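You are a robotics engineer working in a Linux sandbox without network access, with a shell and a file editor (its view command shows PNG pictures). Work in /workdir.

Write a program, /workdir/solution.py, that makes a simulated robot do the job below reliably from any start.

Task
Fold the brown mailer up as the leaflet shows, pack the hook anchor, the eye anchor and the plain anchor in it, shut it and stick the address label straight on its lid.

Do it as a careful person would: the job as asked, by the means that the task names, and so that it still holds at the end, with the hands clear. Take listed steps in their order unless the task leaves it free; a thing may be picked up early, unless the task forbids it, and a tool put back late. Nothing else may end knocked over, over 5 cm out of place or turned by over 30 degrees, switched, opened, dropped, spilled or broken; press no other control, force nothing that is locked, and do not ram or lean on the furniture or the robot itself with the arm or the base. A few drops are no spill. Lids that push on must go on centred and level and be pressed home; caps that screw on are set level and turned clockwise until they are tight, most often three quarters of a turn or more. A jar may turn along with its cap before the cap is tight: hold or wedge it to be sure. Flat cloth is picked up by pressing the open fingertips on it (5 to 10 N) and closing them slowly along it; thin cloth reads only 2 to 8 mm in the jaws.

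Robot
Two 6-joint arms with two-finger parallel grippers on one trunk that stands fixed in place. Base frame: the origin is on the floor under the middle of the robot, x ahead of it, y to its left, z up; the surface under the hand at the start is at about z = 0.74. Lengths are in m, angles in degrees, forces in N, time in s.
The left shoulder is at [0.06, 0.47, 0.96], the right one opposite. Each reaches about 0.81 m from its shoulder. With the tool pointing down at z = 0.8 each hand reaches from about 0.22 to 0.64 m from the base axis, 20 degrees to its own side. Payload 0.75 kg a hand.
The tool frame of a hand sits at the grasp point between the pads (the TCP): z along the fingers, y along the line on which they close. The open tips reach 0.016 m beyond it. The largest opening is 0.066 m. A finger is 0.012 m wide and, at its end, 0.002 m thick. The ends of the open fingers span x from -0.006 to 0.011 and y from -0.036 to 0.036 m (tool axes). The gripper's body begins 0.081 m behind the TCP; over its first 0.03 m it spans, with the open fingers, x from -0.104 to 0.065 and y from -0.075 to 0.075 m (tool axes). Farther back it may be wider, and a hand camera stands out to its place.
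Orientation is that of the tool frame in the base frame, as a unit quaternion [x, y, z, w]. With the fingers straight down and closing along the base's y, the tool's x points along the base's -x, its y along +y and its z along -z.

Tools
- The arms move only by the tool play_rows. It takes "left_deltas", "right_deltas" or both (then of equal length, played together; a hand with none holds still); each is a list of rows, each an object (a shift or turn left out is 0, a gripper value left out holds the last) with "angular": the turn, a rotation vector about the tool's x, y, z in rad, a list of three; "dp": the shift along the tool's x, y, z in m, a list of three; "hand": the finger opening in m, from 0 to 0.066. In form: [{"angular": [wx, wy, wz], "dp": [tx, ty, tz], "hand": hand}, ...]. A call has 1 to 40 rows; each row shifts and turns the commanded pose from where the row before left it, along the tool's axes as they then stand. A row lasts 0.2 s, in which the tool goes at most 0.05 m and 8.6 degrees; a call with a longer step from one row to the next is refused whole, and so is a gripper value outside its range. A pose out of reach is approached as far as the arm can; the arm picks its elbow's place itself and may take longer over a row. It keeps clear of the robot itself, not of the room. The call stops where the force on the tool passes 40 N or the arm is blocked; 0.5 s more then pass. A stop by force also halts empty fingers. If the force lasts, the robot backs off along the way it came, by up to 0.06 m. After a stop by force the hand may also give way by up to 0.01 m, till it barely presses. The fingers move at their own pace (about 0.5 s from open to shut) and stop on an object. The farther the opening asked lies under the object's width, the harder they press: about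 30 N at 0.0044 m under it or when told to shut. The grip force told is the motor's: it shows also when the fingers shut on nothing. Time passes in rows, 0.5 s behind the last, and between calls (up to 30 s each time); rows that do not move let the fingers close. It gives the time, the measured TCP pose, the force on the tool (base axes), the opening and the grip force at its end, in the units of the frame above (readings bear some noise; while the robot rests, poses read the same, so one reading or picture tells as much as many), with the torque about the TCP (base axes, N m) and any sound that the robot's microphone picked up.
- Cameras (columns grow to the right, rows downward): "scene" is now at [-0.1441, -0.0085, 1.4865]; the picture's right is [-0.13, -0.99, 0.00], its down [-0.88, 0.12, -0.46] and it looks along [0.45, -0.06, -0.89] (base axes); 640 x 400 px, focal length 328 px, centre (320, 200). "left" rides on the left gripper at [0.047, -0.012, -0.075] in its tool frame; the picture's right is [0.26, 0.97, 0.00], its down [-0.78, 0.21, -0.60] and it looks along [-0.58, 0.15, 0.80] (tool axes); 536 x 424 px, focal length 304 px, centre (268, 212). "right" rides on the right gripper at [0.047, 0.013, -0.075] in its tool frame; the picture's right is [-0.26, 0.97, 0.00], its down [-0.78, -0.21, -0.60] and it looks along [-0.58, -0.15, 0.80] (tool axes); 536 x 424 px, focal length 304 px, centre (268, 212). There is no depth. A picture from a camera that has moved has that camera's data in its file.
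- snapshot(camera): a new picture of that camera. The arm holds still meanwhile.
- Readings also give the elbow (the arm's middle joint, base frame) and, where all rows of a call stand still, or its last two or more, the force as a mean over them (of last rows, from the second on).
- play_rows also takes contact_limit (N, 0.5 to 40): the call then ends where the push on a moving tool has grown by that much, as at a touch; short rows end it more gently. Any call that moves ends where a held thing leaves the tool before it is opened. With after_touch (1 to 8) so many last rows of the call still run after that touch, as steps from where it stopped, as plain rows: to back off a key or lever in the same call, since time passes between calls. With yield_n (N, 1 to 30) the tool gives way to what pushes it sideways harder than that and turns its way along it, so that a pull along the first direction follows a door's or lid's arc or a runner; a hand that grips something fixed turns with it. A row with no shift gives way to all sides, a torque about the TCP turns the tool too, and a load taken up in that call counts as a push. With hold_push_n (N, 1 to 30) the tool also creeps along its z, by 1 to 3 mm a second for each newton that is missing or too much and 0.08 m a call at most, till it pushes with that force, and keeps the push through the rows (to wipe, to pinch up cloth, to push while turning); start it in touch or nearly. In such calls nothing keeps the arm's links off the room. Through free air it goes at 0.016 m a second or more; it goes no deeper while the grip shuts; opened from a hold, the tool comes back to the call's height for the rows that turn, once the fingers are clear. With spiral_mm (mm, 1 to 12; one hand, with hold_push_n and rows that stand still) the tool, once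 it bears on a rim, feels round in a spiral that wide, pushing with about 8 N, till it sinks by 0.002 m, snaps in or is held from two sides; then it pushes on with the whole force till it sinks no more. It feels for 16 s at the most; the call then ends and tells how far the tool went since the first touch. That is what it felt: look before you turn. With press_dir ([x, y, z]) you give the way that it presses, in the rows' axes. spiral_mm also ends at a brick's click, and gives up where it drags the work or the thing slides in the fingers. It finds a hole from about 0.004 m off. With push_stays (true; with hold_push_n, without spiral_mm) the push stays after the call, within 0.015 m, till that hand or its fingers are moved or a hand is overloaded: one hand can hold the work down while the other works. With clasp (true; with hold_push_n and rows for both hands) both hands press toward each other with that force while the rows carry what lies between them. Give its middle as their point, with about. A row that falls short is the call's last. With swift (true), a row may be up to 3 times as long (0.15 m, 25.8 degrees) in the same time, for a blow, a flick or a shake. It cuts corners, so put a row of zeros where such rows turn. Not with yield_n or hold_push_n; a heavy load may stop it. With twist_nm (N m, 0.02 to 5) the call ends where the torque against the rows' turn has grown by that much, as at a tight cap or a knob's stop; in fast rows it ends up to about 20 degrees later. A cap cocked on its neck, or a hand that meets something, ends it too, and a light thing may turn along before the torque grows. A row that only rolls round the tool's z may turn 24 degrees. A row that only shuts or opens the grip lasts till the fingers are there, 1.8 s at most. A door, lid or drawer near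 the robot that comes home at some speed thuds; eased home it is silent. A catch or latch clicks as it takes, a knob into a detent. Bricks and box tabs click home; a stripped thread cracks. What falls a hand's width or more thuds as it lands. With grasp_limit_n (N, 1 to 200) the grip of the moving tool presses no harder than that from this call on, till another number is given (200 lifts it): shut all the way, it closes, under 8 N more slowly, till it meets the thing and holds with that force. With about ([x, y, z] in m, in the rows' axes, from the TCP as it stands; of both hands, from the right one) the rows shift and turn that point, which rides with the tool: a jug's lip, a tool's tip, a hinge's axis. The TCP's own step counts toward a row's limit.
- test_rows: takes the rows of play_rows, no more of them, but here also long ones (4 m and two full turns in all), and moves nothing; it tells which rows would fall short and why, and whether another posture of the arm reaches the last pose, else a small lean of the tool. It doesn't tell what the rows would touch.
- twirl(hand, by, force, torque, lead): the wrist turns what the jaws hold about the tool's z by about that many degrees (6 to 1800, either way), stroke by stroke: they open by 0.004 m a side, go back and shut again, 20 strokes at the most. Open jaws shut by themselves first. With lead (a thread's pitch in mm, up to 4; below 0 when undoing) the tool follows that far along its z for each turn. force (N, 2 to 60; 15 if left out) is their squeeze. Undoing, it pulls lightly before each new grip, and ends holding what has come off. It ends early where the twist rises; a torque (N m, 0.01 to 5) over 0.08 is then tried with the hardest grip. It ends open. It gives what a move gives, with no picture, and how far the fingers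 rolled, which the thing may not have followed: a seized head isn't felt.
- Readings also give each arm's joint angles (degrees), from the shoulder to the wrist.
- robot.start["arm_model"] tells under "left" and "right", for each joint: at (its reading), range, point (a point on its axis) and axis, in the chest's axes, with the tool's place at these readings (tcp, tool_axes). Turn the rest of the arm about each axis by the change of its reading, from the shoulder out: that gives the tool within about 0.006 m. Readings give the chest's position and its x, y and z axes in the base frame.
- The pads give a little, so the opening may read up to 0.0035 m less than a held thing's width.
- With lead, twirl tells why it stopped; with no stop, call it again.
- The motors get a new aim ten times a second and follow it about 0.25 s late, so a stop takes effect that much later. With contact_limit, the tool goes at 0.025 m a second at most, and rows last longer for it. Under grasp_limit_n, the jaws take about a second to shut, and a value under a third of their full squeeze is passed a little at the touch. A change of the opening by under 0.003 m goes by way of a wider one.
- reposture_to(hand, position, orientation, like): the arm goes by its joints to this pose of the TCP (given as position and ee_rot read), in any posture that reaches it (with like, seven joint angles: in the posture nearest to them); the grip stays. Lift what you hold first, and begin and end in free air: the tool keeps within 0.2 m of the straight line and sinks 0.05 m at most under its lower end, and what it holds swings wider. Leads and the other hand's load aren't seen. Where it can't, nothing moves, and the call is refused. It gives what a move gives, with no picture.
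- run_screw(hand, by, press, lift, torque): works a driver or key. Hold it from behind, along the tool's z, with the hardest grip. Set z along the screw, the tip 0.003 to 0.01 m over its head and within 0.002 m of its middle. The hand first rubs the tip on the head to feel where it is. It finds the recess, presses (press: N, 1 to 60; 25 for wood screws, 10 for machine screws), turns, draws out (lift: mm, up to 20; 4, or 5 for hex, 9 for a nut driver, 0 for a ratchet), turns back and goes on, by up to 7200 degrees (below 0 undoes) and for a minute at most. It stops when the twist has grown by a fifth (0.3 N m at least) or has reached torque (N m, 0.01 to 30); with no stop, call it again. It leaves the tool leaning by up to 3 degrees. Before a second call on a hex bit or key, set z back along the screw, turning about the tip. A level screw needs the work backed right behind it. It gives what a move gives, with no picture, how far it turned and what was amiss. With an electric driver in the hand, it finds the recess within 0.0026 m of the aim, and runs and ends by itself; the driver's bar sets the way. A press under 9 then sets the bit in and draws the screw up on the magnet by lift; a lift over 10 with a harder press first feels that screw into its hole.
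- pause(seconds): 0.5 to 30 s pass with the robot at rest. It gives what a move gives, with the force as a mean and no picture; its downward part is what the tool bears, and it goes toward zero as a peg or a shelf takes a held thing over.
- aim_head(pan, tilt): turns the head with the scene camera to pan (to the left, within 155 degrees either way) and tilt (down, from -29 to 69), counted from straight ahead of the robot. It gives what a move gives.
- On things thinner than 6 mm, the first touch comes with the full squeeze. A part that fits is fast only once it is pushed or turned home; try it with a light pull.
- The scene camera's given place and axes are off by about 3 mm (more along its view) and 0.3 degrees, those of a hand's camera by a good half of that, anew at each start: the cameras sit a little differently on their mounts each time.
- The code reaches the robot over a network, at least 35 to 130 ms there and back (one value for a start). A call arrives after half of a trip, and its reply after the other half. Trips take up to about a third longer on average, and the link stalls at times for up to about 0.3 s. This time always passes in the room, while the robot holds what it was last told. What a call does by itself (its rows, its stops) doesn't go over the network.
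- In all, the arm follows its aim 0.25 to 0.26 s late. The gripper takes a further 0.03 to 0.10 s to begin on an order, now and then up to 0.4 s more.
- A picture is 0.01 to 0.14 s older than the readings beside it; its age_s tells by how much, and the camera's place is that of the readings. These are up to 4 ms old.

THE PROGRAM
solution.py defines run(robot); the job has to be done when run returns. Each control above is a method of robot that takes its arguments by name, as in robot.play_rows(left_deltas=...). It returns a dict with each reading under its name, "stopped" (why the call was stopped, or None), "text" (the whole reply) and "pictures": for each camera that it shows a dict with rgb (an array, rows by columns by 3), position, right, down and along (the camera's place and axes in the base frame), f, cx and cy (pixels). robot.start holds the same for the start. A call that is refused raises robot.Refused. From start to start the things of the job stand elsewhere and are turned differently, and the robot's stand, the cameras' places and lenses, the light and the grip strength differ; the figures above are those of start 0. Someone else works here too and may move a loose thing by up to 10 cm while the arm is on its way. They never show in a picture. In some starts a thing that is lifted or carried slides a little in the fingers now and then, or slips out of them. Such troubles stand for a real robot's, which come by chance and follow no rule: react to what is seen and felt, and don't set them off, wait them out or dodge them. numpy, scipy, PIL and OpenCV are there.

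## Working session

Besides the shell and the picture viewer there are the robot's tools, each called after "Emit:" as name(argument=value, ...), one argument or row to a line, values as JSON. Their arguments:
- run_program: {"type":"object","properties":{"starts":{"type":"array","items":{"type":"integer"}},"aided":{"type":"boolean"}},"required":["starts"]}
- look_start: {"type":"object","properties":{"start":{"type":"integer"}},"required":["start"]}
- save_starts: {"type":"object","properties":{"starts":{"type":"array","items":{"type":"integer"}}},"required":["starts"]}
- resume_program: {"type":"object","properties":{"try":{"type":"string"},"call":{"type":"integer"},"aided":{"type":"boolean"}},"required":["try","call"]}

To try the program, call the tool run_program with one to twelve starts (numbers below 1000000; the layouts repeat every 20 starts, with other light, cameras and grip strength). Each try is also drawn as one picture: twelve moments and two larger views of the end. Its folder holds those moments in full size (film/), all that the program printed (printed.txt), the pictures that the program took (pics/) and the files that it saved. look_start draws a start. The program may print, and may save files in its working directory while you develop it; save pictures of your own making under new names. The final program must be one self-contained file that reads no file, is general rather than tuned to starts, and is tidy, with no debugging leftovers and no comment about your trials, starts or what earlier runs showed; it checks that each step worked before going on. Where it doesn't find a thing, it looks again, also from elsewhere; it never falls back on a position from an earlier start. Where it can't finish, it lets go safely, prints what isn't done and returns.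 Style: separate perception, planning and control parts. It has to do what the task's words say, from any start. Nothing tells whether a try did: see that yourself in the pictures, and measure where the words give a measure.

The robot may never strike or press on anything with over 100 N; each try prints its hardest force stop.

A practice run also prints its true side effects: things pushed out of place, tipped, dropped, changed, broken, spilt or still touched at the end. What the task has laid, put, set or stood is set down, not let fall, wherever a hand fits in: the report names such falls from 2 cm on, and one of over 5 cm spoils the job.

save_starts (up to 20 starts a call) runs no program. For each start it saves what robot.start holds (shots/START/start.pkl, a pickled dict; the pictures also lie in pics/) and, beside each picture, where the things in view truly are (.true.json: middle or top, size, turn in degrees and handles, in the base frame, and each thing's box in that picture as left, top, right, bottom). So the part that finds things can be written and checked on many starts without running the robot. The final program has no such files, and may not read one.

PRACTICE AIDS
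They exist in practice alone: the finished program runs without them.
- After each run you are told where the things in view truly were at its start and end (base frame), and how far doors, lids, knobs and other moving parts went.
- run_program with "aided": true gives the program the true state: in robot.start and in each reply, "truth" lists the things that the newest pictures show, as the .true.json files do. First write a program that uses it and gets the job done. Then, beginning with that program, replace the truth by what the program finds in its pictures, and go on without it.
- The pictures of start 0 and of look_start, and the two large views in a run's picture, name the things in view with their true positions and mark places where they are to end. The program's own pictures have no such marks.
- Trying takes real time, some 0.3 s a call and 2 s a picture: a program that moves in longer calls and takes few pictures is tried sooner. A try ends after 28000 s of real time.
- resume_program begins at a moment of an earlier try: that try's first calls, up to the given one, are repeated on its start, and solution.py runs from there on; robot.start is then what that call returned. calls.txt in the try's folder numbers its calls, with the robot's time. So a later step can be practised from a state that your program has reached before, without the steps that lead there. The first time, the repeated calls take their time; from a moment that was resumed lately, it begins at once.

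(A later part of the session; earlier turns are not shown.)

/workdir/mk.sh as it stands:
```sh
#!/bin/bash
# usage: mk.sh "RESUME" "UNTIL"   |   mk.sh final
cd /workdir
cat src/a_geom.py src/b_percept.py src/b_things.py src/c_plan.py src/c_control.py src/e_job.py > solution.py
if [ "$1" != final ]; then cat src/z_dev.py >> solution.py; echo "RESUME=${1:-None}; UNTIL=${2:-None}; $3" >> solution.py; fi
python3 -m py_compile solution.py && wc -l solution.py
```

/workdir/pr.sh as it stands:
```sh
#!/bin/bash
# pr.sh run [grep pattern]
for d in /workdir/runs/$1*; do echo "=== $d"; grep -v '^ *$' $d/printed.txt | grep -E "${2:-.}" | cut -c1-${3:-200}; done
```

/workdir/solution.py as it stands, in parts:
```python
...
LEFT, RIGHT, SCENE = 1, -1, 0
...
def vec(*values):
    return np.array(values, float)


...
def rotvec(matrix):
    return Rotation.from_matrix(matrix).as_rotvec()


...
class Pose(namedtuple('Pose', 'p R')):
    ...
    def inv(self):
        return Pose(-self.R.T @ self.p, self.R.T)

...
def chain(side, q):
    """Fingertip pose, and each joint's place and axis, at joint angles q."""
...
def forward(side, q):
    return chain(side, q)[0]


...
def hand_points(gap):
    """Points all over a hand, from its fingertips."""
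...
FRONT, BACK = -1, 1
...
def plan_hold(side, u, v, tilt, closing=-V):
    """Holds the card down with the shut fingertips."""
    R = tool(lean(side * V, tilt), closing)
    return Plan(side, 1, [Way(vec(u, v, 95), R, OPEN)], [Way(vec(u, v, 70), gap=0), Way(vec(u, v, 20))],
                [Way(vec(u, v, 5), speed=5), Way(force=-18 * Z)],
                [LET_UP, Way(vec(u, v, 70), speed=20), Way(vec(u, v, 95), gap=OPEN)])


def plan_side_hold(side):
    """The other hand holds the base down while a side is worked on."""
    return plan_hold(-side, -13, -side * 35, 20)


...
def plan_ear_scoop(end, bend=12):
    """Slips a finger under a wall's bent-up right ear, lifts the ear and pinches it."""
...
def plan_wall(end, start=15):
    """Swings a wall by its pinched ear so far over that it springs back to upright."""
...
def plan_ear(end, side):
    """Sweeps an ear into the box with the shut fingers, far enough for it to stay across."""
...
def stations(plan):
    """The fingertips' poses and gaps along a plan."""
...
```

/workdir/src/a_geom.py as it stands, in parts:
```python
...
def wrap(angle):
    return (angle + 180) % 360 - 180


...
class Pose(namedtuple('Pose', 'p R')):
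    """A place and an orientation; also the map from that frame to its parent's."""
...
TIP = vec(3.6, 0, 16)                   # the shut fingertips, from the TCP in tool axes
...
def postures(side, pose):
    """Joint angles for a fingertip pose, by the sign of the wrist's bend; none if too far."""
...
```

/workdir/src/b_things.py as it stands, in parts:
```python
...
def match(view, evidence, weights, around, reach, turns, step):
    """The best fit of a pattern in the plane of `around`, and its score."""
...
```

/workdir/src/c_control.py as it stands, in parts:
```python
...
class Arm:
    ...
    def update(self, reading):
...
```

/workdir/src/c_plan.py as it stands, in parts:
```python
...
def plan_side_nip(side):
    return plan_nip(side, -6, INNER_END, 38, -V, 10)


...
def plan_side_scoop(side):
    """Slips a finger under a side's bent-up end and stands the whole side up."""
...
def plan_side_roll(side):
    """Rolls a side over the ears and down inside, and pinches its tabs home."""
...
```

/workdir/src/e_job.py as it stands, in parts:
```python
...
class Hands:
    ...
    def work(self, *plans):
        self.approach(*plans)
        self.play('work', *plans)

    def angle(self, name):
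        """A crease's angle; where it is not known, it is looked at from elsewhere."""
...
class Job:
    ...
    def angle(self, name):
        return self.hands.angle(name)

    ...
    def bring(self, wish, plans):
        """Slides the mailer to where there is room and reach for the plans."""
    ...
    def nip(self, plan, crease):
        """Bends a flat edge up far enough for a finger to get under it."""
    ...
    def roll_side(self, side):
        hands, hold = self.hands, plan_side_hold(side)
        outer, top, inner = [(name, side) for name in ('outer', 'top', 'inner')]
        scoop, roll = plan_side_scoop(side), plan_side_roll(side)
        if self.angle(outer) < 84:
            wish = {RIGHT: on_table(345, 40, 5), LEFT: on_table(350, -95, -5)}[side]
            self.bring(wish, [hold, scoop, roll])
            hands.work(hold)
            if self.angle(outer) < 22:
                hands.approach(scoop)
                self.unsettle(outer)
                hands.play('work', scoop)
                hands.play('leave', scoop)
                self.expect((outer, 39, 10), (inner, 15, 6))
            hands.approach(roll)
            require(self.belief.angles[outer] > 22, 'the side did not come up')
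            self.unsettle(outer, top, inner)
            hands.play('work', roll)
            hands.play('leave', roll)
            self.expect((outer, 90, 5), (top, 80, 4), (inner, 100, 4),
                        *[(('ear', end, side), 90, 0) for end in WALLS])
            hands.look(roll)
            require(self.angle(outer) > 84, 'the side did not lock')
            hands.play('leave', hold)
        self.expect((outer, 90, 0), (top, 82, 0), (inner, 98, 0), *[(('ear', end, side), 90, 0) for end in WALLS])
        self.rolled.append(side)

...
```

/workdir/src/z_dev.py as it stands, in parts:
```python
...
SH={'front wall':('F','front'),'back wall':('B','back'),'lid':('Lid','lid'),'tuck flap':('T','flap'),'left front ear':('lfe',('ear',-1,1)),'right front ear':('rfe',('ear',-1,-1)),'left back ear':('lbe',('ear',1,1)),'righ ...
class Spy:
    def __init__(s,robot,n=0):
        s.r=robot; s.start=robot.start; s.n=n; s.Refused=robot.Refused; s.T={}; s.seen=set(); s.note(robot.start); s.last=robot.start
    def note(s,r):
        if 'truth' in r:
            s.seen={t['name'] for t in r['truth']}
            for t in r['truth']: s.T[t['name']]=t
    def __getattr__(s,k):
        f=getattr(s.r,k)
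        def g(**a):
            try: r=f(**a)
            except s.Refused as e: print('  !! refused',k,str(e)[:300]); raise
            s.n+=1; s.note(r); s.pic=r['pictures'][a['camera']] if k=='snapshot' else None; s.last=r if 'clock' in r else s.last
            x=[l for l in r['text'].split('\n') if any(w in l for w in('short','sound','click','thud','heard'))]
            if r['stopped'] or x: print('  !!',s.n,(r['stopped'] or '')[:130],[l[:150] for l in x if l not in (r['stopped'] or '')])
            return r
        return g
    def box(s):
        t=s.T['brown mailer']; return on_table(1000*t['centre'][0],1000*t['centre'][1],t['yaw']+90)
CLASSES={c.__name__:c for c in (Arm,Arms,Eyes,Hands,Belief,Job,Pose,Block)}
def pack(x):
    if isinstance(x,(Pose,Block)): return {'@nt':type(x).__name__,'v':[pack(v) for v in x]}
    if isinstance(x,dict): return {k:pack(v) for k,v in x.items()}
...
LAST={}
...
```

```bash
cd /workdir; ./pr.sh 059 . 200
```

```text
=== /workdir/runs/059_start19
## 150 roll the side on the right t=431
154 search ok 0.77/123 err(-3.8,1.5,1.5,-0.6) at(346,63,10) 4s
157 left ok 0.71/81 err(-5.0,1.2,1.7,-0.5) at(346,63,10) rbe90/85 Ri9/1
158 right ok 0.75/93 err(-4.9,1.3,1.7,-0.5) at(346,63,10) Ri7/1
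160   work roll_side:2016 l(-21,126,5) e(1.7,-1.6,2.0) F(-1,1,9) w0.0 r(-45,-142,4) e(-1.2,-0.4,0.9) F(-0,2,9) w0.1 box(-14,-11,-2) tilt0
165 search ok 0.84/124 err(-5.6,0.5,1.7,-0.8) at(330,51,7) 5s
167 left ok 0.78/94 err(-5.3,0.3,1.8,-0.5) at(330,51,7) B65/66
169   work roll_side:2017 l(-13,36,5) e(-0.0,0.5,0.1) F(2,-3,15) w0.1 box(5,-0,0) tilt0
172 right ok 0.73/117 err(-6.5,0.6,1.9,-0.7) at(330,51,7)
175   work roll_side:2021 r(-8,-72,126) e(0.2,-0.2,0.1) F(-6,-6,0) w66.1 Ro=0~ box(6,-1,1) tilt0
180 right ok 0.75/111 err(-4.7,2.3,1.9,-1.1) at(330,51,7) Ro-1 Ri-2/0
Trying to roll the side on the right: the side did not come up.
END 188 step 4/17 t=543 ['roll the side on the right x1 FAILED']
```

```bash
cd /workdir; python3 - <<'E'
p='src/e_job.py'; s=open(p).read()
s=s.replace('''            self.bring(wish, [hold, scoop, roll])
            hands.work(hold)
''','''            self.bring(wish, [hold, nip, scoop, roll])
            if self.angle(outer) < 22:
                self.nip(nip, inner)
            hands.work(hold)
''')
s=s.replace("scoop, roll = plan_side_scoop(side), plan_side_roll(side)","nip, scoop, roll = plan_side_nip(side), plan_side_scoop(side), plan_side_roll(side)")
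open(p,'w').write(s)
E
./mk.sh "('058_start19',150)" "'ears in on the left'" "SPLIT={('roll_side','work',21):(9,12,14,17,18,19)}; Job.TRIES=1"
```

```text
2359 solution.py
```

Emit:
resume_program(
  try="058_start19",
  call=150,
  aided=true,
)

```text
start 19: the program ran to its end; ended at 529 s after 36 calls; force stops 1, the hardest at 40 N; side effects: none; picture: runs/060_start19/film.png
truly, at the start (base frame, m): brown mailer middle [0.255, -0.074, 0.741], turned -95.0 degrees; hook anchor middle [0.346, -0.319, 0.755], turned -90.0 degrees; brown mailer inside top [0.259, -0.074, 0.743], turned -95.0 degrees; eye anchor middle [0.411, -0.319, 0.755], turned -90.0 degrees; plain anchor middle [0.477, -0.3, 0.756], turned -90.0 degrees; address label middle [0.43, 0.26, 0.815], turned -91.0 degrees; brown mailer left back ear middle [0.349, 0.038, 0.741], turned to 0.0 degrees (shut 90.0, open 0.0); brown mailer left outer wall middle [0.266, 0.053, 0.741], turned to -0.0 degrees (shut 90.0, open 0.0); brown mailer left wall top middle [0.269, 0.086, 0.741], turned to 0.0 degrees (shut 90.0, open 0.0); brown mailer left lid wing middle [0.434, 0.019, 0.741], turned to 0.0 degrees (shut 90.0, open 0.0); brown mailer left inner wall middle [0.272, 0.117, 0.741], turned to 0.0 degrees (shut 90.0, open 0.0); brown mailer back wall middle [0.34, -0.081, 0.741], turned to -0.0 degrees (shut 90.0, open 0.0); brown mailer lid middle [0.424, -0.089, 0.741], turned to -0.0 degrees (shut 90.0, open 0.0); brown mailer tuck flap middle [0.503, -0.096, 0.741], turned to -0.0 degrees (shut 90.0, open 0.0); label feeder middle [0.473, 0.26, 0.777], turned -91.0 degrees; orange sample tray middle [0.41, -0.315, 0.748], turned -90.0 degrees
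truly, at the end (base frame, m): brown mailer middle [0.329, 0.045, 0.742], turned -83.0 degrees; hook anchor middle [0.351, -0.314, 0.755], turned -92.0 degrees; brown mailer inside top [0.332, 0.045, 0.743], turned -83.0 degrees; eye anchor middle [0.416, -0.317, 0.755], turned -93.0 degrees; plain anchor middle [0.483, -0.301, 0.756], turned -92.0 degrees; address label middle [0.43, 0.26, 0.815], turned -91.0 degrees; orange sample tray middle [0.416, -0.313, 0.748], turned -93.0 degrees; blue shorts middle [0.532, -0.509, 0.772]; teal t-shirt middle [0.527, 0.519, 0.777]; brown mailer left lid wing middle [0.417, 0.164, 0.846], turned to 0.3 degrees (shut 90.0, open 0.0); label feeder middle [0.473, 0.26, 0.777], turned -91.0 degrees; brown mailer left inner wall middle [0.306, 0.235, 0.742], turned to 0.1 degrees (shut 90.0, open 0.0); brown mailer left wall top middle [0.31, 0.203, 0.742], turned to 0.5 degrees (shut 90.0, open 0.0); brown mailer left back ear middle [0.383, 0.172, 0.766], turned to -3.5 degrees (shut 90.0, open 0.0); brown mailer left outer wall middle [0.313, 0.171, 0.742], turned to 0.0 degrees (shut 90.0, open 0.0); brown mailer left front ear middle [0.25, 0.156, 0.768], turned to -9.3 degrees (shut 90.0, open 0.0)
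truly, parts that move: brown mailer left back ear turns from 90 (shut) to 0 (open) degrees: 0 at the start, -3.5 to 0 on the way, -3.5 at the end; brown mailer left outer wall turns from 90 (shut) to 0 (open) degrees: -0 at the start, -0 to -0 on the way, 0 at the end; brown mailer left wall top turns from 90 (shut) to 0 (open) degrees: 0 at the start, 0 to 0.5 on the way, 0.5 at the end; brown mailer left lid wing turns from 90 (shut) to 0 (open) degrees: 0 at the start, 0 to 0.3 on the way, 0.3 at the end; brown mailer left inner wall turns from 90 (shut) to 0 (open) degrees: 0 at the start, 0 to 0.1 on the way, 0.1 at the end; brown mailer back wall turns from 90 (shut) to 0 (open) degrees: -0 at the start, -0 to 66.4 on the way, 66.4 at the end; brown mailer lid turns from 90 (shut) to 0 (open) degrees: -0 at the start, -0 to -0 on the way, -0 at the end; brown mailer tuck flap turns from 90 (shut) to 0 (open) degrees: -0 at the start, -1.1 to -0 on the way, -1.1 at the end
imit at 40 N (the readings are from after the stop); the commande []
178   work roll_side:2018 r(-4,-201,5) e(0.0,0.0,0.0) F(-1,0,2) w66.0 Ri=-0 box(5,0,1) tilt0
Trying to roll the side on the right: a hand was stopped on its way.



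                                                                                                                                                                                                                                                                                                                                                                                                                                                                                                                                                                                                                                                                                                                                                                                                                                                                                                                                                                                                                                                                                                                                                                                                                                                                                                                                                                                                                                                                                                                                                                                                                                                                                                                                                                                                                                                                                                                                                                                                                                                                                                                                                                                                                                                                                        
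END 185 step 4/17 t=529 ['roll the side on the right x1 FAILED']
```

```bash
cd /workdir; ./pr.sh 060 . 200
```

```text
=== /workdir/runs/060_start19
## 150 roll the side on the right t=431
  !! refused reposture_to it found no way there; nothing moved
155 search ok 0.75/122 err(-2.3,1.4,1.5,-0.3) at(346,63,10) 5s
158 left ok 0.71/79 err(-4.0,1.0,1.7,-0.3) at(346,63,10) rbe90/85 Ri10/1
159 right ok 0.75/92 err(-4.0,1.1,1.8,-0.4) at(346,63,10) Ri7/1
161   work roll_side:2016 l(-25,127,5) e(-1.3,-1.0,1.9) F(-1,0,11) w0.0 r(-46,-143,4) e(-0.5,-2.0,0.7) F(1,2,12) w0.0 box(-17,-11,-3) tilt0
166 search ok 0.82/124 err(-5.2,0.3,1.8,-0.8) at(328,50,7) 5s
169 right ok 0.71/87 err(-5.2,0.2,1.8,-0.6) at(328,50,7) B65/66
172   work roll_side:2018 r(-6,-183,16) e(-0.1,-1.7,-5.8) F(6,-2,19) w54.5 Ri=-0 box(5,-2,1) tilt0
174 right ok 0.71/94 err(-4.6,0.2,1.8,-1.0) at(329,45,7) Ri3/-0
175   hover roll_side:2018 r(1,-204,16) e(6.7,-13.5,-4.0) F(-0,-2,3) w65.6
176 right ok 0.66/94 err(-4.7,-0.1,1.8,-1.1) at(329,45,7)
177   near roll_side:2018 r(-3,-201,6) e(2.6,-10.4,-4.0) F(-10,-15,20) w66.0
  !! 178 stopped in row 3 (right hand): the force on the tool passed its limit at 40 N (the readings are from after the stop); the commande []
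178   work roll_side:2018 r(-4,-201,5) e(0.0,0.0,0.0) F(-1,0,2) w66.0 Ri=-0 box(5,0,1) tilt0
Trying to roll the side on the right: a hand was stopped on its way.
END 185 step 4/17 t=529 ['roll the side on the right x1 FAILED']
```

```bash
cd /workdir; ls runs/060_start19/pics runs/060_start19/film; sed -n 165,180p runs/060_start19/calls.txt; cat mont.py | head -20
```

```text
runs/060_start19/film:
00_429s.png
01_429s.png
02_443s.png
03_443s.png
04_470s.png
05_470s.png
06_482s.png
07_482s.png
08_508s.png
09_508s.png
10_529s.png
11_529s.png

runs/060_start19/pics:
190_scene.json
190_scene.png
193_left.json
193_left.png
194_right.json
194_right.png
202_scene.json
202_scene.png
205_right.json
205_right.png
211_right.json
211_right.png
213_right.json
213_right.png
165 482.3 s play_rows
166 482.3 s snapshot
167 494.4 s reposture_to
168 496.2 s play_rows
169 496.3 s snapshot
170 497.9 s play_rows
171 506.6 s play_rows
172 508.0 s play_rows
173 512.9 s play_rows
174 513.0 s snapshot
175 515.1 s play_rows
176 515.2 s snapshot
177 516.6 s play_rows
178 517.8 s play_rows
179 518.8 s play_rows
180 520.0 s play_rows
import sys
from PIL import Image
def mont(files,out,cols=2,scale=1.0,crop=None):
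    ims=[Image.open(f).convert('RGB') for f in files]
    if crop: ims=[i.crop(crop) for i in ims]
    ims=[i.resize((int(i.width*scale),int(i.height*scale)),Image.LANCZOS) for i in ims]
    w=max(i.width for i in ims);h=max(i.height for i in ims)
    rows=(len(ims)+cols-1)//cols
    M=Image.new('RGB',(w*cols,h*rows))
    for k,i in enumerate(ims): M.paste(i,((k%cols)*w,(k//cols)*h))
    M.save(out)
if __name__=='__main__':
    mont(sys.argv[4:],sys.argv[1],int(sys.argv[2]),float(sys.argv[3]))
```

View /workdir/runs/060_start19/film.png

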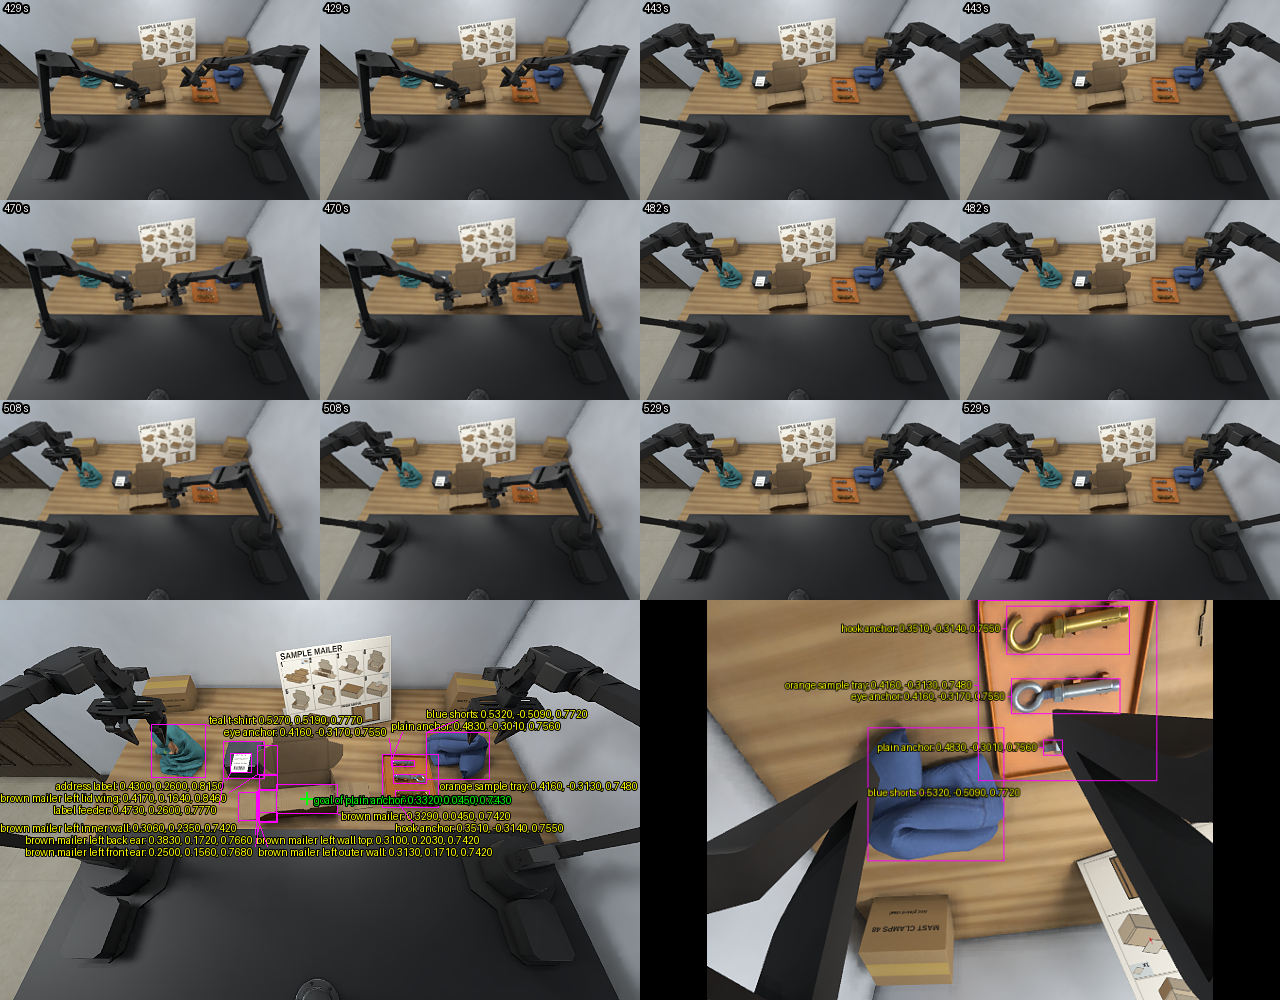

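```bash
cd /workdir; python3 - <<'E'
p='src/z_dev.py'; s=open(p).read()
s=s.replace("""            x=[l for l in r['text'].split('\\n') if any(w in l for w in('short','sound','click','thud','heard'))]
""","""            x=[l for l in r['text'].split('\\n') if any(w in l for w in('short','sound','click','thud','heard'))]
            if VERBOSE and k!='snapshot':
                print('     >',s.n,k,[l[:200] for l in r['text'].split('\\n') if not re.match(r'(left|right)_|chest|head|clock',l)])
                for side in VERBOSE:
                    arm=LAST['job'].arms.arm[side]; arm.update(r); c=postures(side,arm.command@Pose(TIP,np.eye(3)))[np.sign(arm.q[4])]
                    print('       q',arm.q,'cmd-q',wrap(c-arm.q),'bias',arm.bias,'off',arm.offsets,'j3',r[arm.name+'_joint angles'][2])
""")
s=s.replace("class Spy:","VERBOSE=()\nclass Spy:")
open(p,'w').write(s)
E
./mk.sh "('058_start19',150)" "'ears in on the left'" "SPLIT={('roll_side','work',21):(9,12,14,17,18,19)}; Job.TRIES=1; VERBOSE=(RIGHT,)"
```

```text
2365 solution.py
```

Emit:
resume_program(
  try="058_start19",
  call=150,
  aided=true,
)

```text
start 19: the program ran to its end; ended at 525 s after 36 calls; force stops 1, the hardest at 40 N; side effects: none; picture: runs/061_start19/film.png
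truly, at the start (base frame, m): brown mailer middle [0.255, -0.074, 0.741], turned -95.0 degrees; hook anchor middle [0.346, -0.319, 0.755], turned -90.0 degrees; brown mailer inside top [0.259, -0.074, 0.743], turned -95.0 degrees; eye anchor middle [0.411, -0.319, 0.755], turned -90.0 degrees; plain anchor middle [0.477, -0.3, 0.756], turned -90.0 degrees; address label middle [0.43, 0.26, 0.815], turned -91.0 degrees; brown mailer left back ear middle [0.349, 0.038, 0.741], turned to 0.0 degrees (shut 90.0, open 0.0); brown mailer left outer wall middle [0.266, 0.053, 0.741], turned to -0.0 degrees (shut 90.0, open 0.0); brown mailer left wall top middle [0.269, 0.086, 0.741], turned to 0.0 degrees (shut 90.0, open 0.0); brown mailer left lid wing middle [0.434, 0.019, 0.741], turned to 0.0 degrees (shut 90.0, open 0.0); brown mailer left inner wall middle [0.272, 0.117, 0.741], turned to 0.0 degrees (shut 90.0, open 0.0); brown mailer back wall middle [0.34, -0.081, 0.741], turned to -0.0 degrees (shut 90.0, open 0.0); brown mailer lid middle [0.424, -0.089, 0.741], turned to -0.0 degrees (shut 90.0, open 0.0); brown mailer tuck flap middle [0.503, -0.096, 0.741], turned to -0.0 degrees (shut 90.0, open 0.0); label feeder middle [0.473, 0.26, 0.777], turned -91.0 degrees; orange sample tray middle [0.41, -0.315, 0.748], turned -90.0 degrees
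truly, at the end (base frame, m): brown mailer middle [0.333, 0.046, 0.742], turned -84.0 degrees; hook anchor middle [0.351, -0.314, 0.755], turned -92.0 degrees; brown mailer inside top [0.337, 0.047, 0.743], turned -84.0 degrees; eye anchor middle [0.416, -0.317, 0.755], turned -93.0 degrees; plain anchor middle [0.483, -0.301, 0.756], turned -92.0 degrees; address label middle [0.43, 0.26, 0.815], turned -91.0 degrees; orange sample tray middle [0.416, -0.313, 0.748], turned -93.0 degrees; blue shorts middle [0.532, -0.509, 0.772]; teal t-shirt middle [0.527, 0.519, 0.777]; label feeder middle [0.473, 0.26, 0.777], turned -91.0 degrees; brown mailer left lid wing middle [0.424, 0.164, 0.846], turned to 0.3 degrees (shut 90.0, open 0.0); brown mailer left inner wall middle [0.314, 0.237, 0.742], turned to 0.1 degrees (shut 90.0, open 0.0); brown mailer left wall top middle [0.317, 0.205, 0.742], turned to 0.5 degrees (shut 90.0, open 0.0); brown mailer left back ear middle [0.39, 0.172, 0.766], turned to -3.5 degrees (shut 90.0, open 0.0); brown mailer left front ear middle [0.257, 0.159, 0.768], turned to -9.3 degrees (shut 90.0, open 0.0); brown mailer left outer wall middle [0.32, 0.173, 0.742], turned to 0.0 degrees (shut 90.0, open 0.0)
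truly, parts that move: brown mailer left back ear turns from 90 (shut) to 0 (open) degrees: 0 at the start, -3.5 to 0 on the way, -3.5 at the end; brown mailer left outer wall turns from 90 (shut) to 0 (open) degrees: -0 at the start, -0 to -0 on the way, 0 at the end; brown mailer left wall top turns from 90 (shut) to 0 (open) degrees: 0 at the start, 0 to 0.5 on the way, 0.5 at the end; brown mailer left lid wing turns from 90 (shut) to 0 (open) degrees: 0 at the start, 0 to 0.3 on the way, 0.3 at the end; brown mailer left inner wall turns from 90 (shut) to 0 (open) degrees: 0 at the start, 0 to 0.1 on the way, 0.1 at the end; brown mailer back wall turns from 90 (shut) to 0 (open) degrees: -0 at the start, -0 to 66.2 on the way, 66.2 at the end; brown mailer lid turns from 90 (shut) to 0 (open) degrees: -0 at the start, -0.1 to -0 on the way, -0.1 at the end; brown mailer tuck flap turns from 90 (shut) to 0 (open) degrees: -0 at the start, -1.1 to -0 on the way, -1.1 at the end
j3 0.0
     > 185 reposture_to ['stops so far: 2, the hardest at 40 N']
       q [ 13.  -12.5 112.4  -4.5  78.7  11.4] cmd-q [-0.2 -0.8 -1.3  0.3  0.1 -0.2] bias [ 1.  1. -1. -0.  0.  0.] off [-1.9 -0.9  1.4  4.4  1.9 -1.2] j3 0.0



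                                                                                                                                                                                                                                                                                                                                                                                                                                                                                                                                                                                                                                                                                                                                                                                                                                                                                                                                                                                                                                                                                                                                                                                                                                                                                                                                                                                                                                                                                                                                                                                                                                                                                                                                                                                                                                                                                                                                                                                                                                                                                                                                                                                                                                                                                        
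END 185 step 4/17 t=524 ['roll the side on the right x1 FAILED']
```

```bash
cd /workdir; ./pr.sh 061 . 220 | tail -n +30
```

```text
     > 165 play_rows ["left joints allow a turn about the tool's z of: [180.0, -160.0]", "right joints allow a turn about the tool's z of: [160.0, -180.0]", 'stops so far: 1, the hardest at 40 N']
       q [ 11.8 -14.1 112.4  -3.9  78.8  11.4] cmd-q [-0.2 -1.1 -1.  -0.  -0.1 -0.2] bias [-0.2 -0.9 -0.7 -0.   0.  -0. ] off [-1.9 -0.9  1.3  4.2  2.  -1.2] j3 0.0
166 search ok 0.83/124 err(-4.6,0.1,1.8,-1.1) at(328,51,7) 5s
     > 167 reposture_to ['stops so far: 1, the hardest at 40 N']
       q [  53.     3.1  111.7  -10.6   54.7 -129.7] cmd-q [-41.3 -18.3  -0.2   6.6  24.1 140.9] bias [-0.2 -0.9 -0.7 -0.   0.  -0. ] off [-1.9 -0.9  1.3  4.2  2.  -1.2] j3 0.0
     > 168 play_rows ["right joints allow a turn about the tool's z of: [300.0, -50.0]", 'stops so far: 1, the hardest at 40 N']
       q [  55.1   29.3  108.1  -14.9   31.8 -122.7] cmd-q [ 0.2 -0.5  0.1  0.3 -0.2 -0.1] bias [-0.2 -0.9 -0.7 -0.   0.  -0. ] off [-1.9 -0.9  1.3  4.2  2.  -1.2] j3 0.0
169 right ok 0.70/84 err(-4.3,-0.2,1.8,-0.8) at(328,51,7) B65/66
     > 170 play_rows ["right joints allow a turn about the tool's z of: [300.0, -50.0]", 'stops so far: 1, the hardest at 40 N']
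       q [  54.7   30.6  108.   -14.9   30.5 -123.8] cmd-q [-0.4 -0.4 -0.8  0.4 -0.4 -0.6] bias [-0.2 -1.  -0.5  0.4 -0.  -0.4] off [-1.9 -0.8  1.3  4.4  2.  -1.1] j3 0.0
     > 171 play_rows ["right joints allow a turn about the tool's z of: [280.0, -60.0]", 'stops so far: 1, the hardest at 40 N']
       q [  62.3   45.4   81.1  -24.5   70.7 -113.2] cmd-q [ 3.9  6.7 -7.8  0.6  9.1 -1.1] bias [-0.1 -1.  -0.4  0.6 -0.1 -0.2] off [-1.9 -0.8  1.3  4.4  2.  -1.1] j3 0.0
     > 172 play_rows ["right joints allow a turn about the tool's z of: [280.0, -60.0]", 'stops so far: 1, the hardest at 40 N']
       q [  62.3   45.4   81.   -24.5   70.7 -113.2] cmd-q [ 3.9  6.7 -7.8  0.6  9.  -1.1] bias [-0.1 -1.  -0.4  0.6 -0.1 -0.2] off [-1.9 -0.8  1.3  4.4  2.  -1.1] j3 0.0
172   work roll_side:2018 r(-7,-183,17) e(-1.5,-2.0,-4.8) F(1,-9,22) w57.6 Ri=23 box(9,-0,-1) tilt0
     > 173 play_rows ["right joints allow a turn about the tool's z of: [290.0, -50.0]", 'stops so far: 1, the hardest at 40 N']
       q [  58.5   25.6   99.4  -22.8   56.  -117.4] cmd-q [ 2.9  4.3 -9.6 -1.4 10.9 -0.8] bias [-0.1 -1.  -0.4  0.6 -0.1 -0.2] off [-1.9 -0.8  1.3  4.4  2.  -1.1] j3 0.0
174 right ok 0.75/98 err(-6.3,0.6,1.8,-1.0) at(333,46,6) Ri2/8
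     > 175 play_rows ["right joints allow a turn about the tool's z of: [300.0, -40.0]", 'stops so far: 1, the hardest at 40 N']
       q [  50.7   26.6  115.5   -7.2   20.5 -129.7] cmd-q [ 3.6  1.7 -6.2 -7.3 10.7  7.3] bias [-0.1 -1.  -0.4  0.6 -0.1 -0.2] off [-1.9 -0.8  1.4  4.5  1.9 -1.2] j3 0.0
176 right ok 0.76/99 err(-5.8,0.6,1.8,-1.0) at(333,46,6) Ri4/8
     > 177 play_rows ["right joints allow a turn about the tool's z of: [300.0, -50.0]", 'stops so far: 1, the hardest at 40 N']
       q [  52.    28.8  113.9   -9.2   21.1 -127.7] cmd-q [ 4.   2.4 -7.2 -7.  10.1  7.2] bias [ 1.3  0.4 -1.8 -0.8  1.3  1.2] off [-1.9 -0.9  1.4  4.4  1.9 -1.2] j3 0.0
177   near roll_side:2018 r(-3,-195,6) e(3.3,-4.1,-3.1) F(-8,-13,12) w66.2
     > 178 play_rows ["right joints allow a turn about the tool's z of: [300.0, -50.0]", 'stops so far: 2, the hardest at 40 N', 'stopped in row 4 (right hand): the force on the tool passed its limit at 40 N (the reading
       q [  52.9   29.3  113.   -12.9   22.6 -123.7] cmd-q [ 15.7  24.8 -41.8 -13.5  60.   13.2] bias [ 2.7  1.4 -3.2 -2.2  2.7  2.6] off [-1.9 -0.9  1.4  4.4  1.9 -1.2] j3 0.0
  !! 178 stopped in row 4 (right hand): the force on the tool passed its limit at 40 N (the readings are from after the stop); the commande []
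178   work roll_side:2018 r(-3,-194,5) e(0.0,0.0,0.0) F(-2,-2,2) w66.1 Ri=8 box(6,-0,1) tilt0
Trying to roll the side on the right: a hand was stopped on its way.
     > 179 play_rows ["right joints allow a turn about the tool's z of: [300.0, -50.0]", 'stops so far: 2, the hardest at 40 N']
       q [  52.9   29.3  113.   -13.4   22.5 -123.5] cmd-q [ 2.7  1.4 -3.2 -1.7  2.7  2.4] bias [ 2.7  1.4 -3.2 -2.2  2.7  2.6] off [-1.9 -0.9  1.4  4.4  1.9 -1.2] j3 0.0
     > 180 play_rows ["right joints allow a turn about the tool's z of: [300.0, -50.0]", 'stops so far: 2, the hardest at 40 N']
       q [  53.4   21.8  114.9  -11.8   28.4 -124.7] cmd-q [ 3.   0.7 -3.  -1.7  3.   1.9] bias [ 2.7  1.4 -3.2 -2.2  2.7  2.6] off [-1.9 -0.9  1.4  4.4  1.9 -1.2] j3 0.0
     > 181 play_rows ["right joints allow a turn about the tool's z of: [300.0, -40.0]", 'stops so far: 2, the hardest at 40 N']
       q [  53.3   12.8  112.2   -9.8   39.8 -127.2] cmd-q [ 3.1  1.5 -4.5 -2.   2.8  2.3] bias [ 2.7  1.4 -3.2 -2.2  2.7  2.6] off [-1.9 -0.9  1.4  4.4  1.9 -1.2] j3 0.0
     > 182 play_rows ["right joints allow a turn about the tool's z of: [300.0, -40.0]", 'stops so far: 2, the hardest at 40 N']
       q [  50.    -0.9  116.2   -8.6   49.1 -130.9] cmd-q [ 3.4  1.9 -3.6 -1.8  3.   2.3] bias [ 2.7  1.4 -3.2 -2.2  2.7  2.6] off [-1.9 -0.9  1.4  4.4  1.9 -1.2] j3 0.0
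     > 183 reposture_to ['stops so far: 2, the hardest at 40 N']
       q [ 48.7   9.4 103.4  -4.4  66.2  47.6] cmd-q [   4.7   -8.4    9.3   -6.   -14.2 -176.2] bias [ 2.7  1.4 -3.2 -2.2  2.7  2.6] off [-1.9 -0.9  1.4  4.4  1.9 -1.2] j3 0.0
     > 184 play_rows ["left joints allow a turn about the tool's z of: [180.0, -160.0]", "right joints allow a turn about the tool's z of: [160.0, -180.0]", 'stops so far: 2, the hardest at 40 N']
       q [ 13.  -12.5 112.5  -4.5  78.4  11.5] cmd-q [-0.2 -0.8 -1.4  0.3  0.4 -0.3] bias [ 1.  1. -1. -0.  0.  0.] off [-1.9 -0.9  1.4  4.4  1.9 -1.2] j3 0.0
     > 185 reposture_to ['stops so far: 2, the hardest at 40 N']
       q [ 13.  -12.5 112.4  -4.5  78.7  11.4] cmd-q [-0.2 -0.8 -1.3  0.3  0.1 -0.2] bias [ 1.  1. -1. -0.  0.  0.] off [-1.9 -0.9  1.4  4.4  1.9 -1.2] j3 0.0
END 185 step 4/17 t=524 ['roll the side on the right x1 FAILED']
```

```bash
cd /workdir; cat > /tmp/t2.py <<'E'
import sys; sys.path.insert(0,'/workdir')
from solution import *
for q,d in (([62.3,45.4,81.1,-24.5,70.7,-113.2],[3.9,6.7,-7.8,0.6,9.1,-1.1]),([58.5,25.6,99.4,-22.8,56.,-117.4],[2.9,4.3,-9.6,-1.4,10.9,-0.8]),([50.7,26.6,115.5,-7.2,20.5,-129.7],[3.6,1.7,-6.2,-7.3,10.7,7.3])):
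    q=vec(*q); b=vec(-0.1,-1,-.4,.6,-.1,-.2); a=forward(RIGHT,q+b)@Pose(-TIP,np.eye(3)); c=forward(RIGHT,q+d)@Pose(-TIP,np.eye(3)); e=a.inv@c
    print(a.p,c.p-a.p,np.degrees(rotvec(c.R@a.R.T)),'tool',e.p,np.degrees(rotvec(e.R)), [j[0] for j in chain(RIGHT,q+d)[1]][2:4])
E
OMP_NUM_THREADS=1 python3 /tmp/t2.py; grep -h "work fold_ears:1995" runs/058*/printed.txt; grep -h -A3 "work fold_ears:1995" runs/058*/printed.txt | grep -v 1995 | cut -c1-150
```

```text
[ 338.9 -104.9  780.9] [-27.4   7.5 -24.6] [-9.   2.3  1.7] tool [-30.  -18.6  12.8] [-8.  -2.  -4.5] [array([ 170.3, -219.9, 1097.3]), array([269. ,   3.8, 923.5])]
[ 342.5 -130.2  852.2] [-2.4 16.4  4.9] [-7.5 -0.2  0.9] tool [  1.7 -15.5  -7.5] [-6.9 -0.6 -3. ] [array([ 156.3, -293.4, 1190.4]), array([ 281. ,  -64.6, 1041.7])]
[ 344.5 -136.3  783.7] [-7.7  7.  -3.3] [-8.3  0.5  1.1] tool [-7.7 -7.2  2.9] [-7.6 -1.8 -2.9] [array([ 173.6, -311.9, 1195.9]), array([ 291.6, -147.6,  974.4])]
131   work fold_ears:1995 r(-11,-182,19) e(-4.9,-0.5,-2.9) F(-2,-11,23) w58.5
106   work fold_ears:1995 r(-10,-183,19) e(-4.0,-1.6,-2.3) F(1,-8,24) w58.4
127   work fold_ears:1995 r(-7,-179,21) e(-0.7,2.2,-0.9) F(0,-10,24) w60.6
114   work fold_ears:1995 r(-6,-182,19) e(-0.1,-0.7,-2.2) F(2,-5,24) w57.2
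123   work fold_ears:1995 r(-8,-181,20) e(-1.5,0.8,-2.0) F(-0,-12,26) w59.0
164   work fold_ears:1995 r(-8,-182,19) e(-1.8,-0.4,-2.9) F(-3,-12,25) w58.4
133 right ok 0.66/86 err(2.2,-0.9,0.0,-0.8) at(355,53,5) B82/82 Ri16/14
135 left ok 0.62/97 err(2.0,-0.6,0.0,-0.6) at(355,53,5)
137   work fold_ears:1996 l(-15,37,4) e(-1.5,1.7,-0.5) F(-2,0,14) w0.0
--
108 right ok 0.70/85 err(-4.6,6.0,0.8,0.3) at(374,20,2) Ri16/13
110 left ok 0.68/102 err(-4.4,5.5,0.9,0.4) at(374,20,2)
112   work fold_ears:1996 l(-12,38,4) e(0.7,3.4,-1.0) F(7,-10,11) w0.2
--
129 right ok 0.69/89 err(-6.4,1.4,1.6,0.1) at(347,63,7) Ri10/10
131 left ok 0.69/98 err(-5.4,1.2,1.7,0.1) at(347,63,7)
133   work fold_ears:1996 l(-14,35,6) e(-1.4,-0.4,0.5) F(1,-1,16) w0.0
--
116 right ok 0.73/85 err(-4.3,0.6,-0.6,0.1) at(387,5,-7) B81/81 Ri17/14
119 left ok 0.67/96 err(-3.7,-0.0,-0.5,0.2) at(387,5,-7)
121   work fold_ears:1996 l(-9,39,4) e(3.8,3.7,-1.2) F(1,-3,14) w0.1
--
125 right ok 0.70/84 err(-1.3,0.5,1.3,-0.3) at(387,6,-7) Ri16/12
128 left ok 0.70/104 err(-0.4,0.4,1.4,-0.4) at(387,6,-7)
129   near fold_ears:1996 l(-9,37,19) e(3.6,1.6,-1.3) F(1,-2,3) w0.1
--
166 right ok 0.71/87 err(-6.8,3.4,-0.2,0.1) at(378,61,9) Ri16/13
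168 left ok 0.69/103 err(-7.2,2.7,-0.1,0.3) at(378,61,9)
170   work fold_ears:1996 l(-13,36,4) e(-0.1,1.2,-1.0) F(0,-2,12) w0.0
```

```bash
cd /workdir; grep -n "def .*hold" -A6 old/src1/z_dev.py | head -60; grep -n "hold(" old/src1/z_dev.py | tail; cat > /tmp/t3.py <<'E'
import sys; sys.path.insert(0,'/workdir')
from solution import *
def dense(gap):
    P=hand_points(gap); return P
def gapof(a,b):
    pa,ga=stations(a); H=pa[2+len(a.work)-2](hand_points(0))
    return [round(cdist(H,p(hand_points(g))).min()) for p,g in zip(*stations(b))]
for side in (RIGHT,):
    for n,p in (('nip',plan_side_nip(side)),('earB',plan_ear(BACK,side)),('earF',plan_ear(FRONT,side)),('scoop',plan_side_scoop(side)),('roll',plan_side_roll(side))):
        print(n,gapof(plan_side_hold(side),p))
print(gapof(plan_hold(LEFT,25,30,35,V),plan_wall(FRONT)),gapof(plan_hold(LEFT,5,20,20,V),plan_ear_scoop(BACK)))
E
OMP_NUM_THREADS=1 python3 /tmp/t3.py
```

```text
95:def hold(A,side,u,v,tilt=20,force=18,gap=OPEN,back=None,closing=None):
96-    R=tool(lean(side*V,tilt) if back is None else back,side*U if closing is None else closing)
97-    A.move(side,Way(vec(u,v,90),R,gap,None,0*Z),Way(vec(u,v,20)),learn=True)
98-    go(A,side,Way(vec(u,v,5),speed=5),Way(force=-force*Z),tag='hold')
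99:def unhold(A,side,z=90):
100-    p=A.at(side).p
101-    A.move(side,Way(force=0*Z),Way(vec(p[0],p[1],z),speed=20))
102-def pry(A,side,edge,out,radius,angle,tilt=20,closing=1,lg=False,push=4):
103-    """friction-lift with the outer fingertip"""
104-    back=lean(out,tilt); R=tool(back,closing*out); off=-closing*R[:,1]*OPEN/2
105-    P=lambda r,z:edge+r*out+z*Z+off
--
208:def fold_ear(A,end,side,top=150,hold=12):
209-    w=ear_ways(end,side,[-18])[0]
210-    A.move(side,Way(w.p+30*side*V+65*Z,w.R,OPEN),Way(w.p+30*side*V+25*Z),learn=True); log(A,'hover',[side])
211-    A.bel.doubt(1.5,.5); look(A,side)
212-    go(A,side,Way(w.p+12*side*V+8*Z,w.R,0),Way(w.p),learn=True,tag='start')
213-    for phs in ((0,15,30),(45,60),(75,90),(108,125),(138,top)): go(A,side,*ear_ways(end,side,phs),tag=str(phs[-1]))
214-    A.wait(hold); log(A)
--
217:def nip(A,side,edge,out,angle,closing=1,clear=3,squeeze=6,press=15,tag='nip',hold=3):
218-    ax=np.cross(out,Z)
219-    def R(a): return turn(ax,a)@tool(Z,closing*out)
220-    def P(a,w,z=0): return heel+turn(ax,a)@out*w/2+z*Z
221-    heel=edge+(clear-OPEN)*out+3*Z; a0=-2.6
222-    A.move(side,Way(P(a0,OPEN,50),R(a0),OPEN,None,0*Z),Way(P(a0,OPEN,18)),learn=True,grasp_limit_n=squeeze)
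223-    A.bel.doubt(1.5,.5); look(A,side)
--
230:def fold_ear(A,end,side,top=150,hold=12):
231-    w=ear_ways(end,side,[-18])[0]
232-    A.move(side,Way(w.p+30*side*V+65*Z,w.R,OPEN),Way(w.p+30*side*V+25*Z),learn=True)
233-    A.bel.doubt(1.5,.5); look(A,side)
234-    A.move(side,Way(w.p+12*side*V+8*Z,w.R,0),Way(w.p),learn=True)
235-    go(A,side,*ear_ways(end,side,(0,15,30,45,60,75,90,108,125,138,top)),tag='ear')
236-    A.wait(hold)
--
419:def hold_wall(A,s,u=-25,force=12):
420-    R=ori(s,0,30,-70)
421-    A.move(s,Way(vec(u,s*135,130),R,0,None,0*Z),Way(vec(u,s*100,72),speed=15),learn=True)
422-    go(A,s,Way(vec(u,s*96,60),speed=4),Way(force=-force*Z),tag='hold')
423-def wedge(name,point,R,angles,room):
424-    F=folded('lid',angles); loc=F.inv(folded(name,angles)(point)); g=max(loc[2]+room,0)
425-    return Way(F(loc-g/2*Z),F.R@R,g,5)
--
489:def wings2(A,hold=2):
490-    th=cur_th(A)
491-    W=lambda s,ph,d=34:wedge(('wing',s),vec(LID_U+56,s*(87+d),-1),tool(cos(62)*U+sin(62)*s*V,-s*Z),lid_angles(th,ph),np.interp(ph,(110,150),(13,2)))
492-    w={s:W(s,55,35) for s in HAND}
493-    A.play({s:[Way(vec(40,s*180,200),ori(s,0,40,0)),Way(w[s].p-45*w[s].R[:,2],w[s].R,OPEN)] for s in HAND},learn=True)
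494-    for s in HAND: snap(A,HAND[s],f'w2{HAND[s]}')
495-    A.play({s:[Way(w[s].p-15*w[s].R[:,2],w[s].R,w[s].gap,10)] for s in HAND},learn=True)
95:def hold(A,side,u,v,tilt=20,force=18,gap=OPEN,back=None,closing=None):
99:def unhold(A,side,z=90):
nip [119, 117, 118, 118, 116, 109, 103, 97, 92, 87, 82, 78, 75, 72, 67, 59, 51, 44, 37, 47, 84]
earB [162, 171, 151, 139, 148, 150, 147, 137, 125, 114, 102, 92, 80, 71, 64, 80, 96, 114, 125, 164, 188]
earF [135, 146, 142, 130, 134, 135, 132, 125, 115, 101, 87, 70, 56, 49, 41, 56, 77, 101, 115, 156, 187]
scoop [171, 177, 178, 159, 155, 150, 140, 129, 115, 100, 84, 67, 53, 41, 67, 92, 115, 139]
roll [180, 188, 203, 186, 178, 161, 144, 120, 95, 78, 63, 53, 45, 39, 29, 28, 27, 25, 25, 20, 11, 20, 34]
[148, 148, 152, 157, 142, 134, 124, 130, 128, 138, 140, 170] [118, 135, 134, 131, 118, 114, 106, 92, 102, 110]
```

```bash
cd /workdir; grep -n "hold(A" runs/045_start18/solution.py runs/042_start18/solution.py old/src1/z_dev.py | cut -c1-260; grep -B12 "click" runs/045_start18/printed.txt | cut -c1-120 | head -30; grep hold runs/04[2-5]*/printed.txt | cut -c1-130
```

```text
runs/045_start18/solution.py:821:def hold(A,side,u,v,tilt=20,force=18,gap=OPEN,back=None,closing=None):
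runs/045_start18/solution.py:825:def unhold(A,side,z=90):
runs/045_start18/solution.py:1089:    unhold(A,RIGHT,130)
runs/042_start18/solution.py:821:def hold(A,side,u,v,tilt=20,force=18,gap=OPEN,back=None,closing=None):
runs/042_start18/solution.py:825:def unhold(A,side,z=90):
old/src1/z_dev.py:95:def hold(A,side,u,v,tilt=20,force=18,gap=OPEN,back=None,closing=None):
old/src1/z_dev.py:99:def unhold(A,side,z=90):
178 look l 0.70 66 tipshift [-3.4  1.   0.3] box-true [ 1.2 -3.1  0.6] -0.2
180 in l(-12,94,26) e(-4,-1,-4) F(-1,0,-3) w14.6 | F=87 B=84 lfe=90 rfe~90 lbe=90 rbe~90 Lo=90 Ro=90 Lt=70 Rt=79 Li=108 
     tab [89.7, 69.6, 107.8] [89.4  3.3]
  !! 181  ['heard: click, click']
runs/043_start18/printed.txt:144 hold r(-6,-33,3) e(2,-3,-2) F(4,5,11) w0.1 | F=87 B=85 lfe=-13 rfe=90 lbe~-8 rbe=90 Lo~2 Ro=90 Rt
```

```bash
cd /workdir; grep -h "hold(A" runs/03[5-9]*/solution.py runs/04[0-4]*/solution.py | grep -v "^def" | sort | uniq -c | cut -c1-260
```

```text
      1     hold(A,LEFT,-8,35,gap=0,back=lean(V,24),closing=-V)
      2     hold(A,RIGHT,-8,-30,gap=0,back=lean(-V,20),closing=-V); save(A,'right done')
      1     roll_side(A,side); seat(A,side); unhold(A,RIGHT,110); snap(A,'scene','rolled'); log(A); save(A,'rolled')
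      1     unhold(A,LEFT,110)
      2     unhold(A,LEFT,130)
      1     unhold(A,LEFT,130); log(A,'',[LEFT])
      1     unhold(A,side,80)
```

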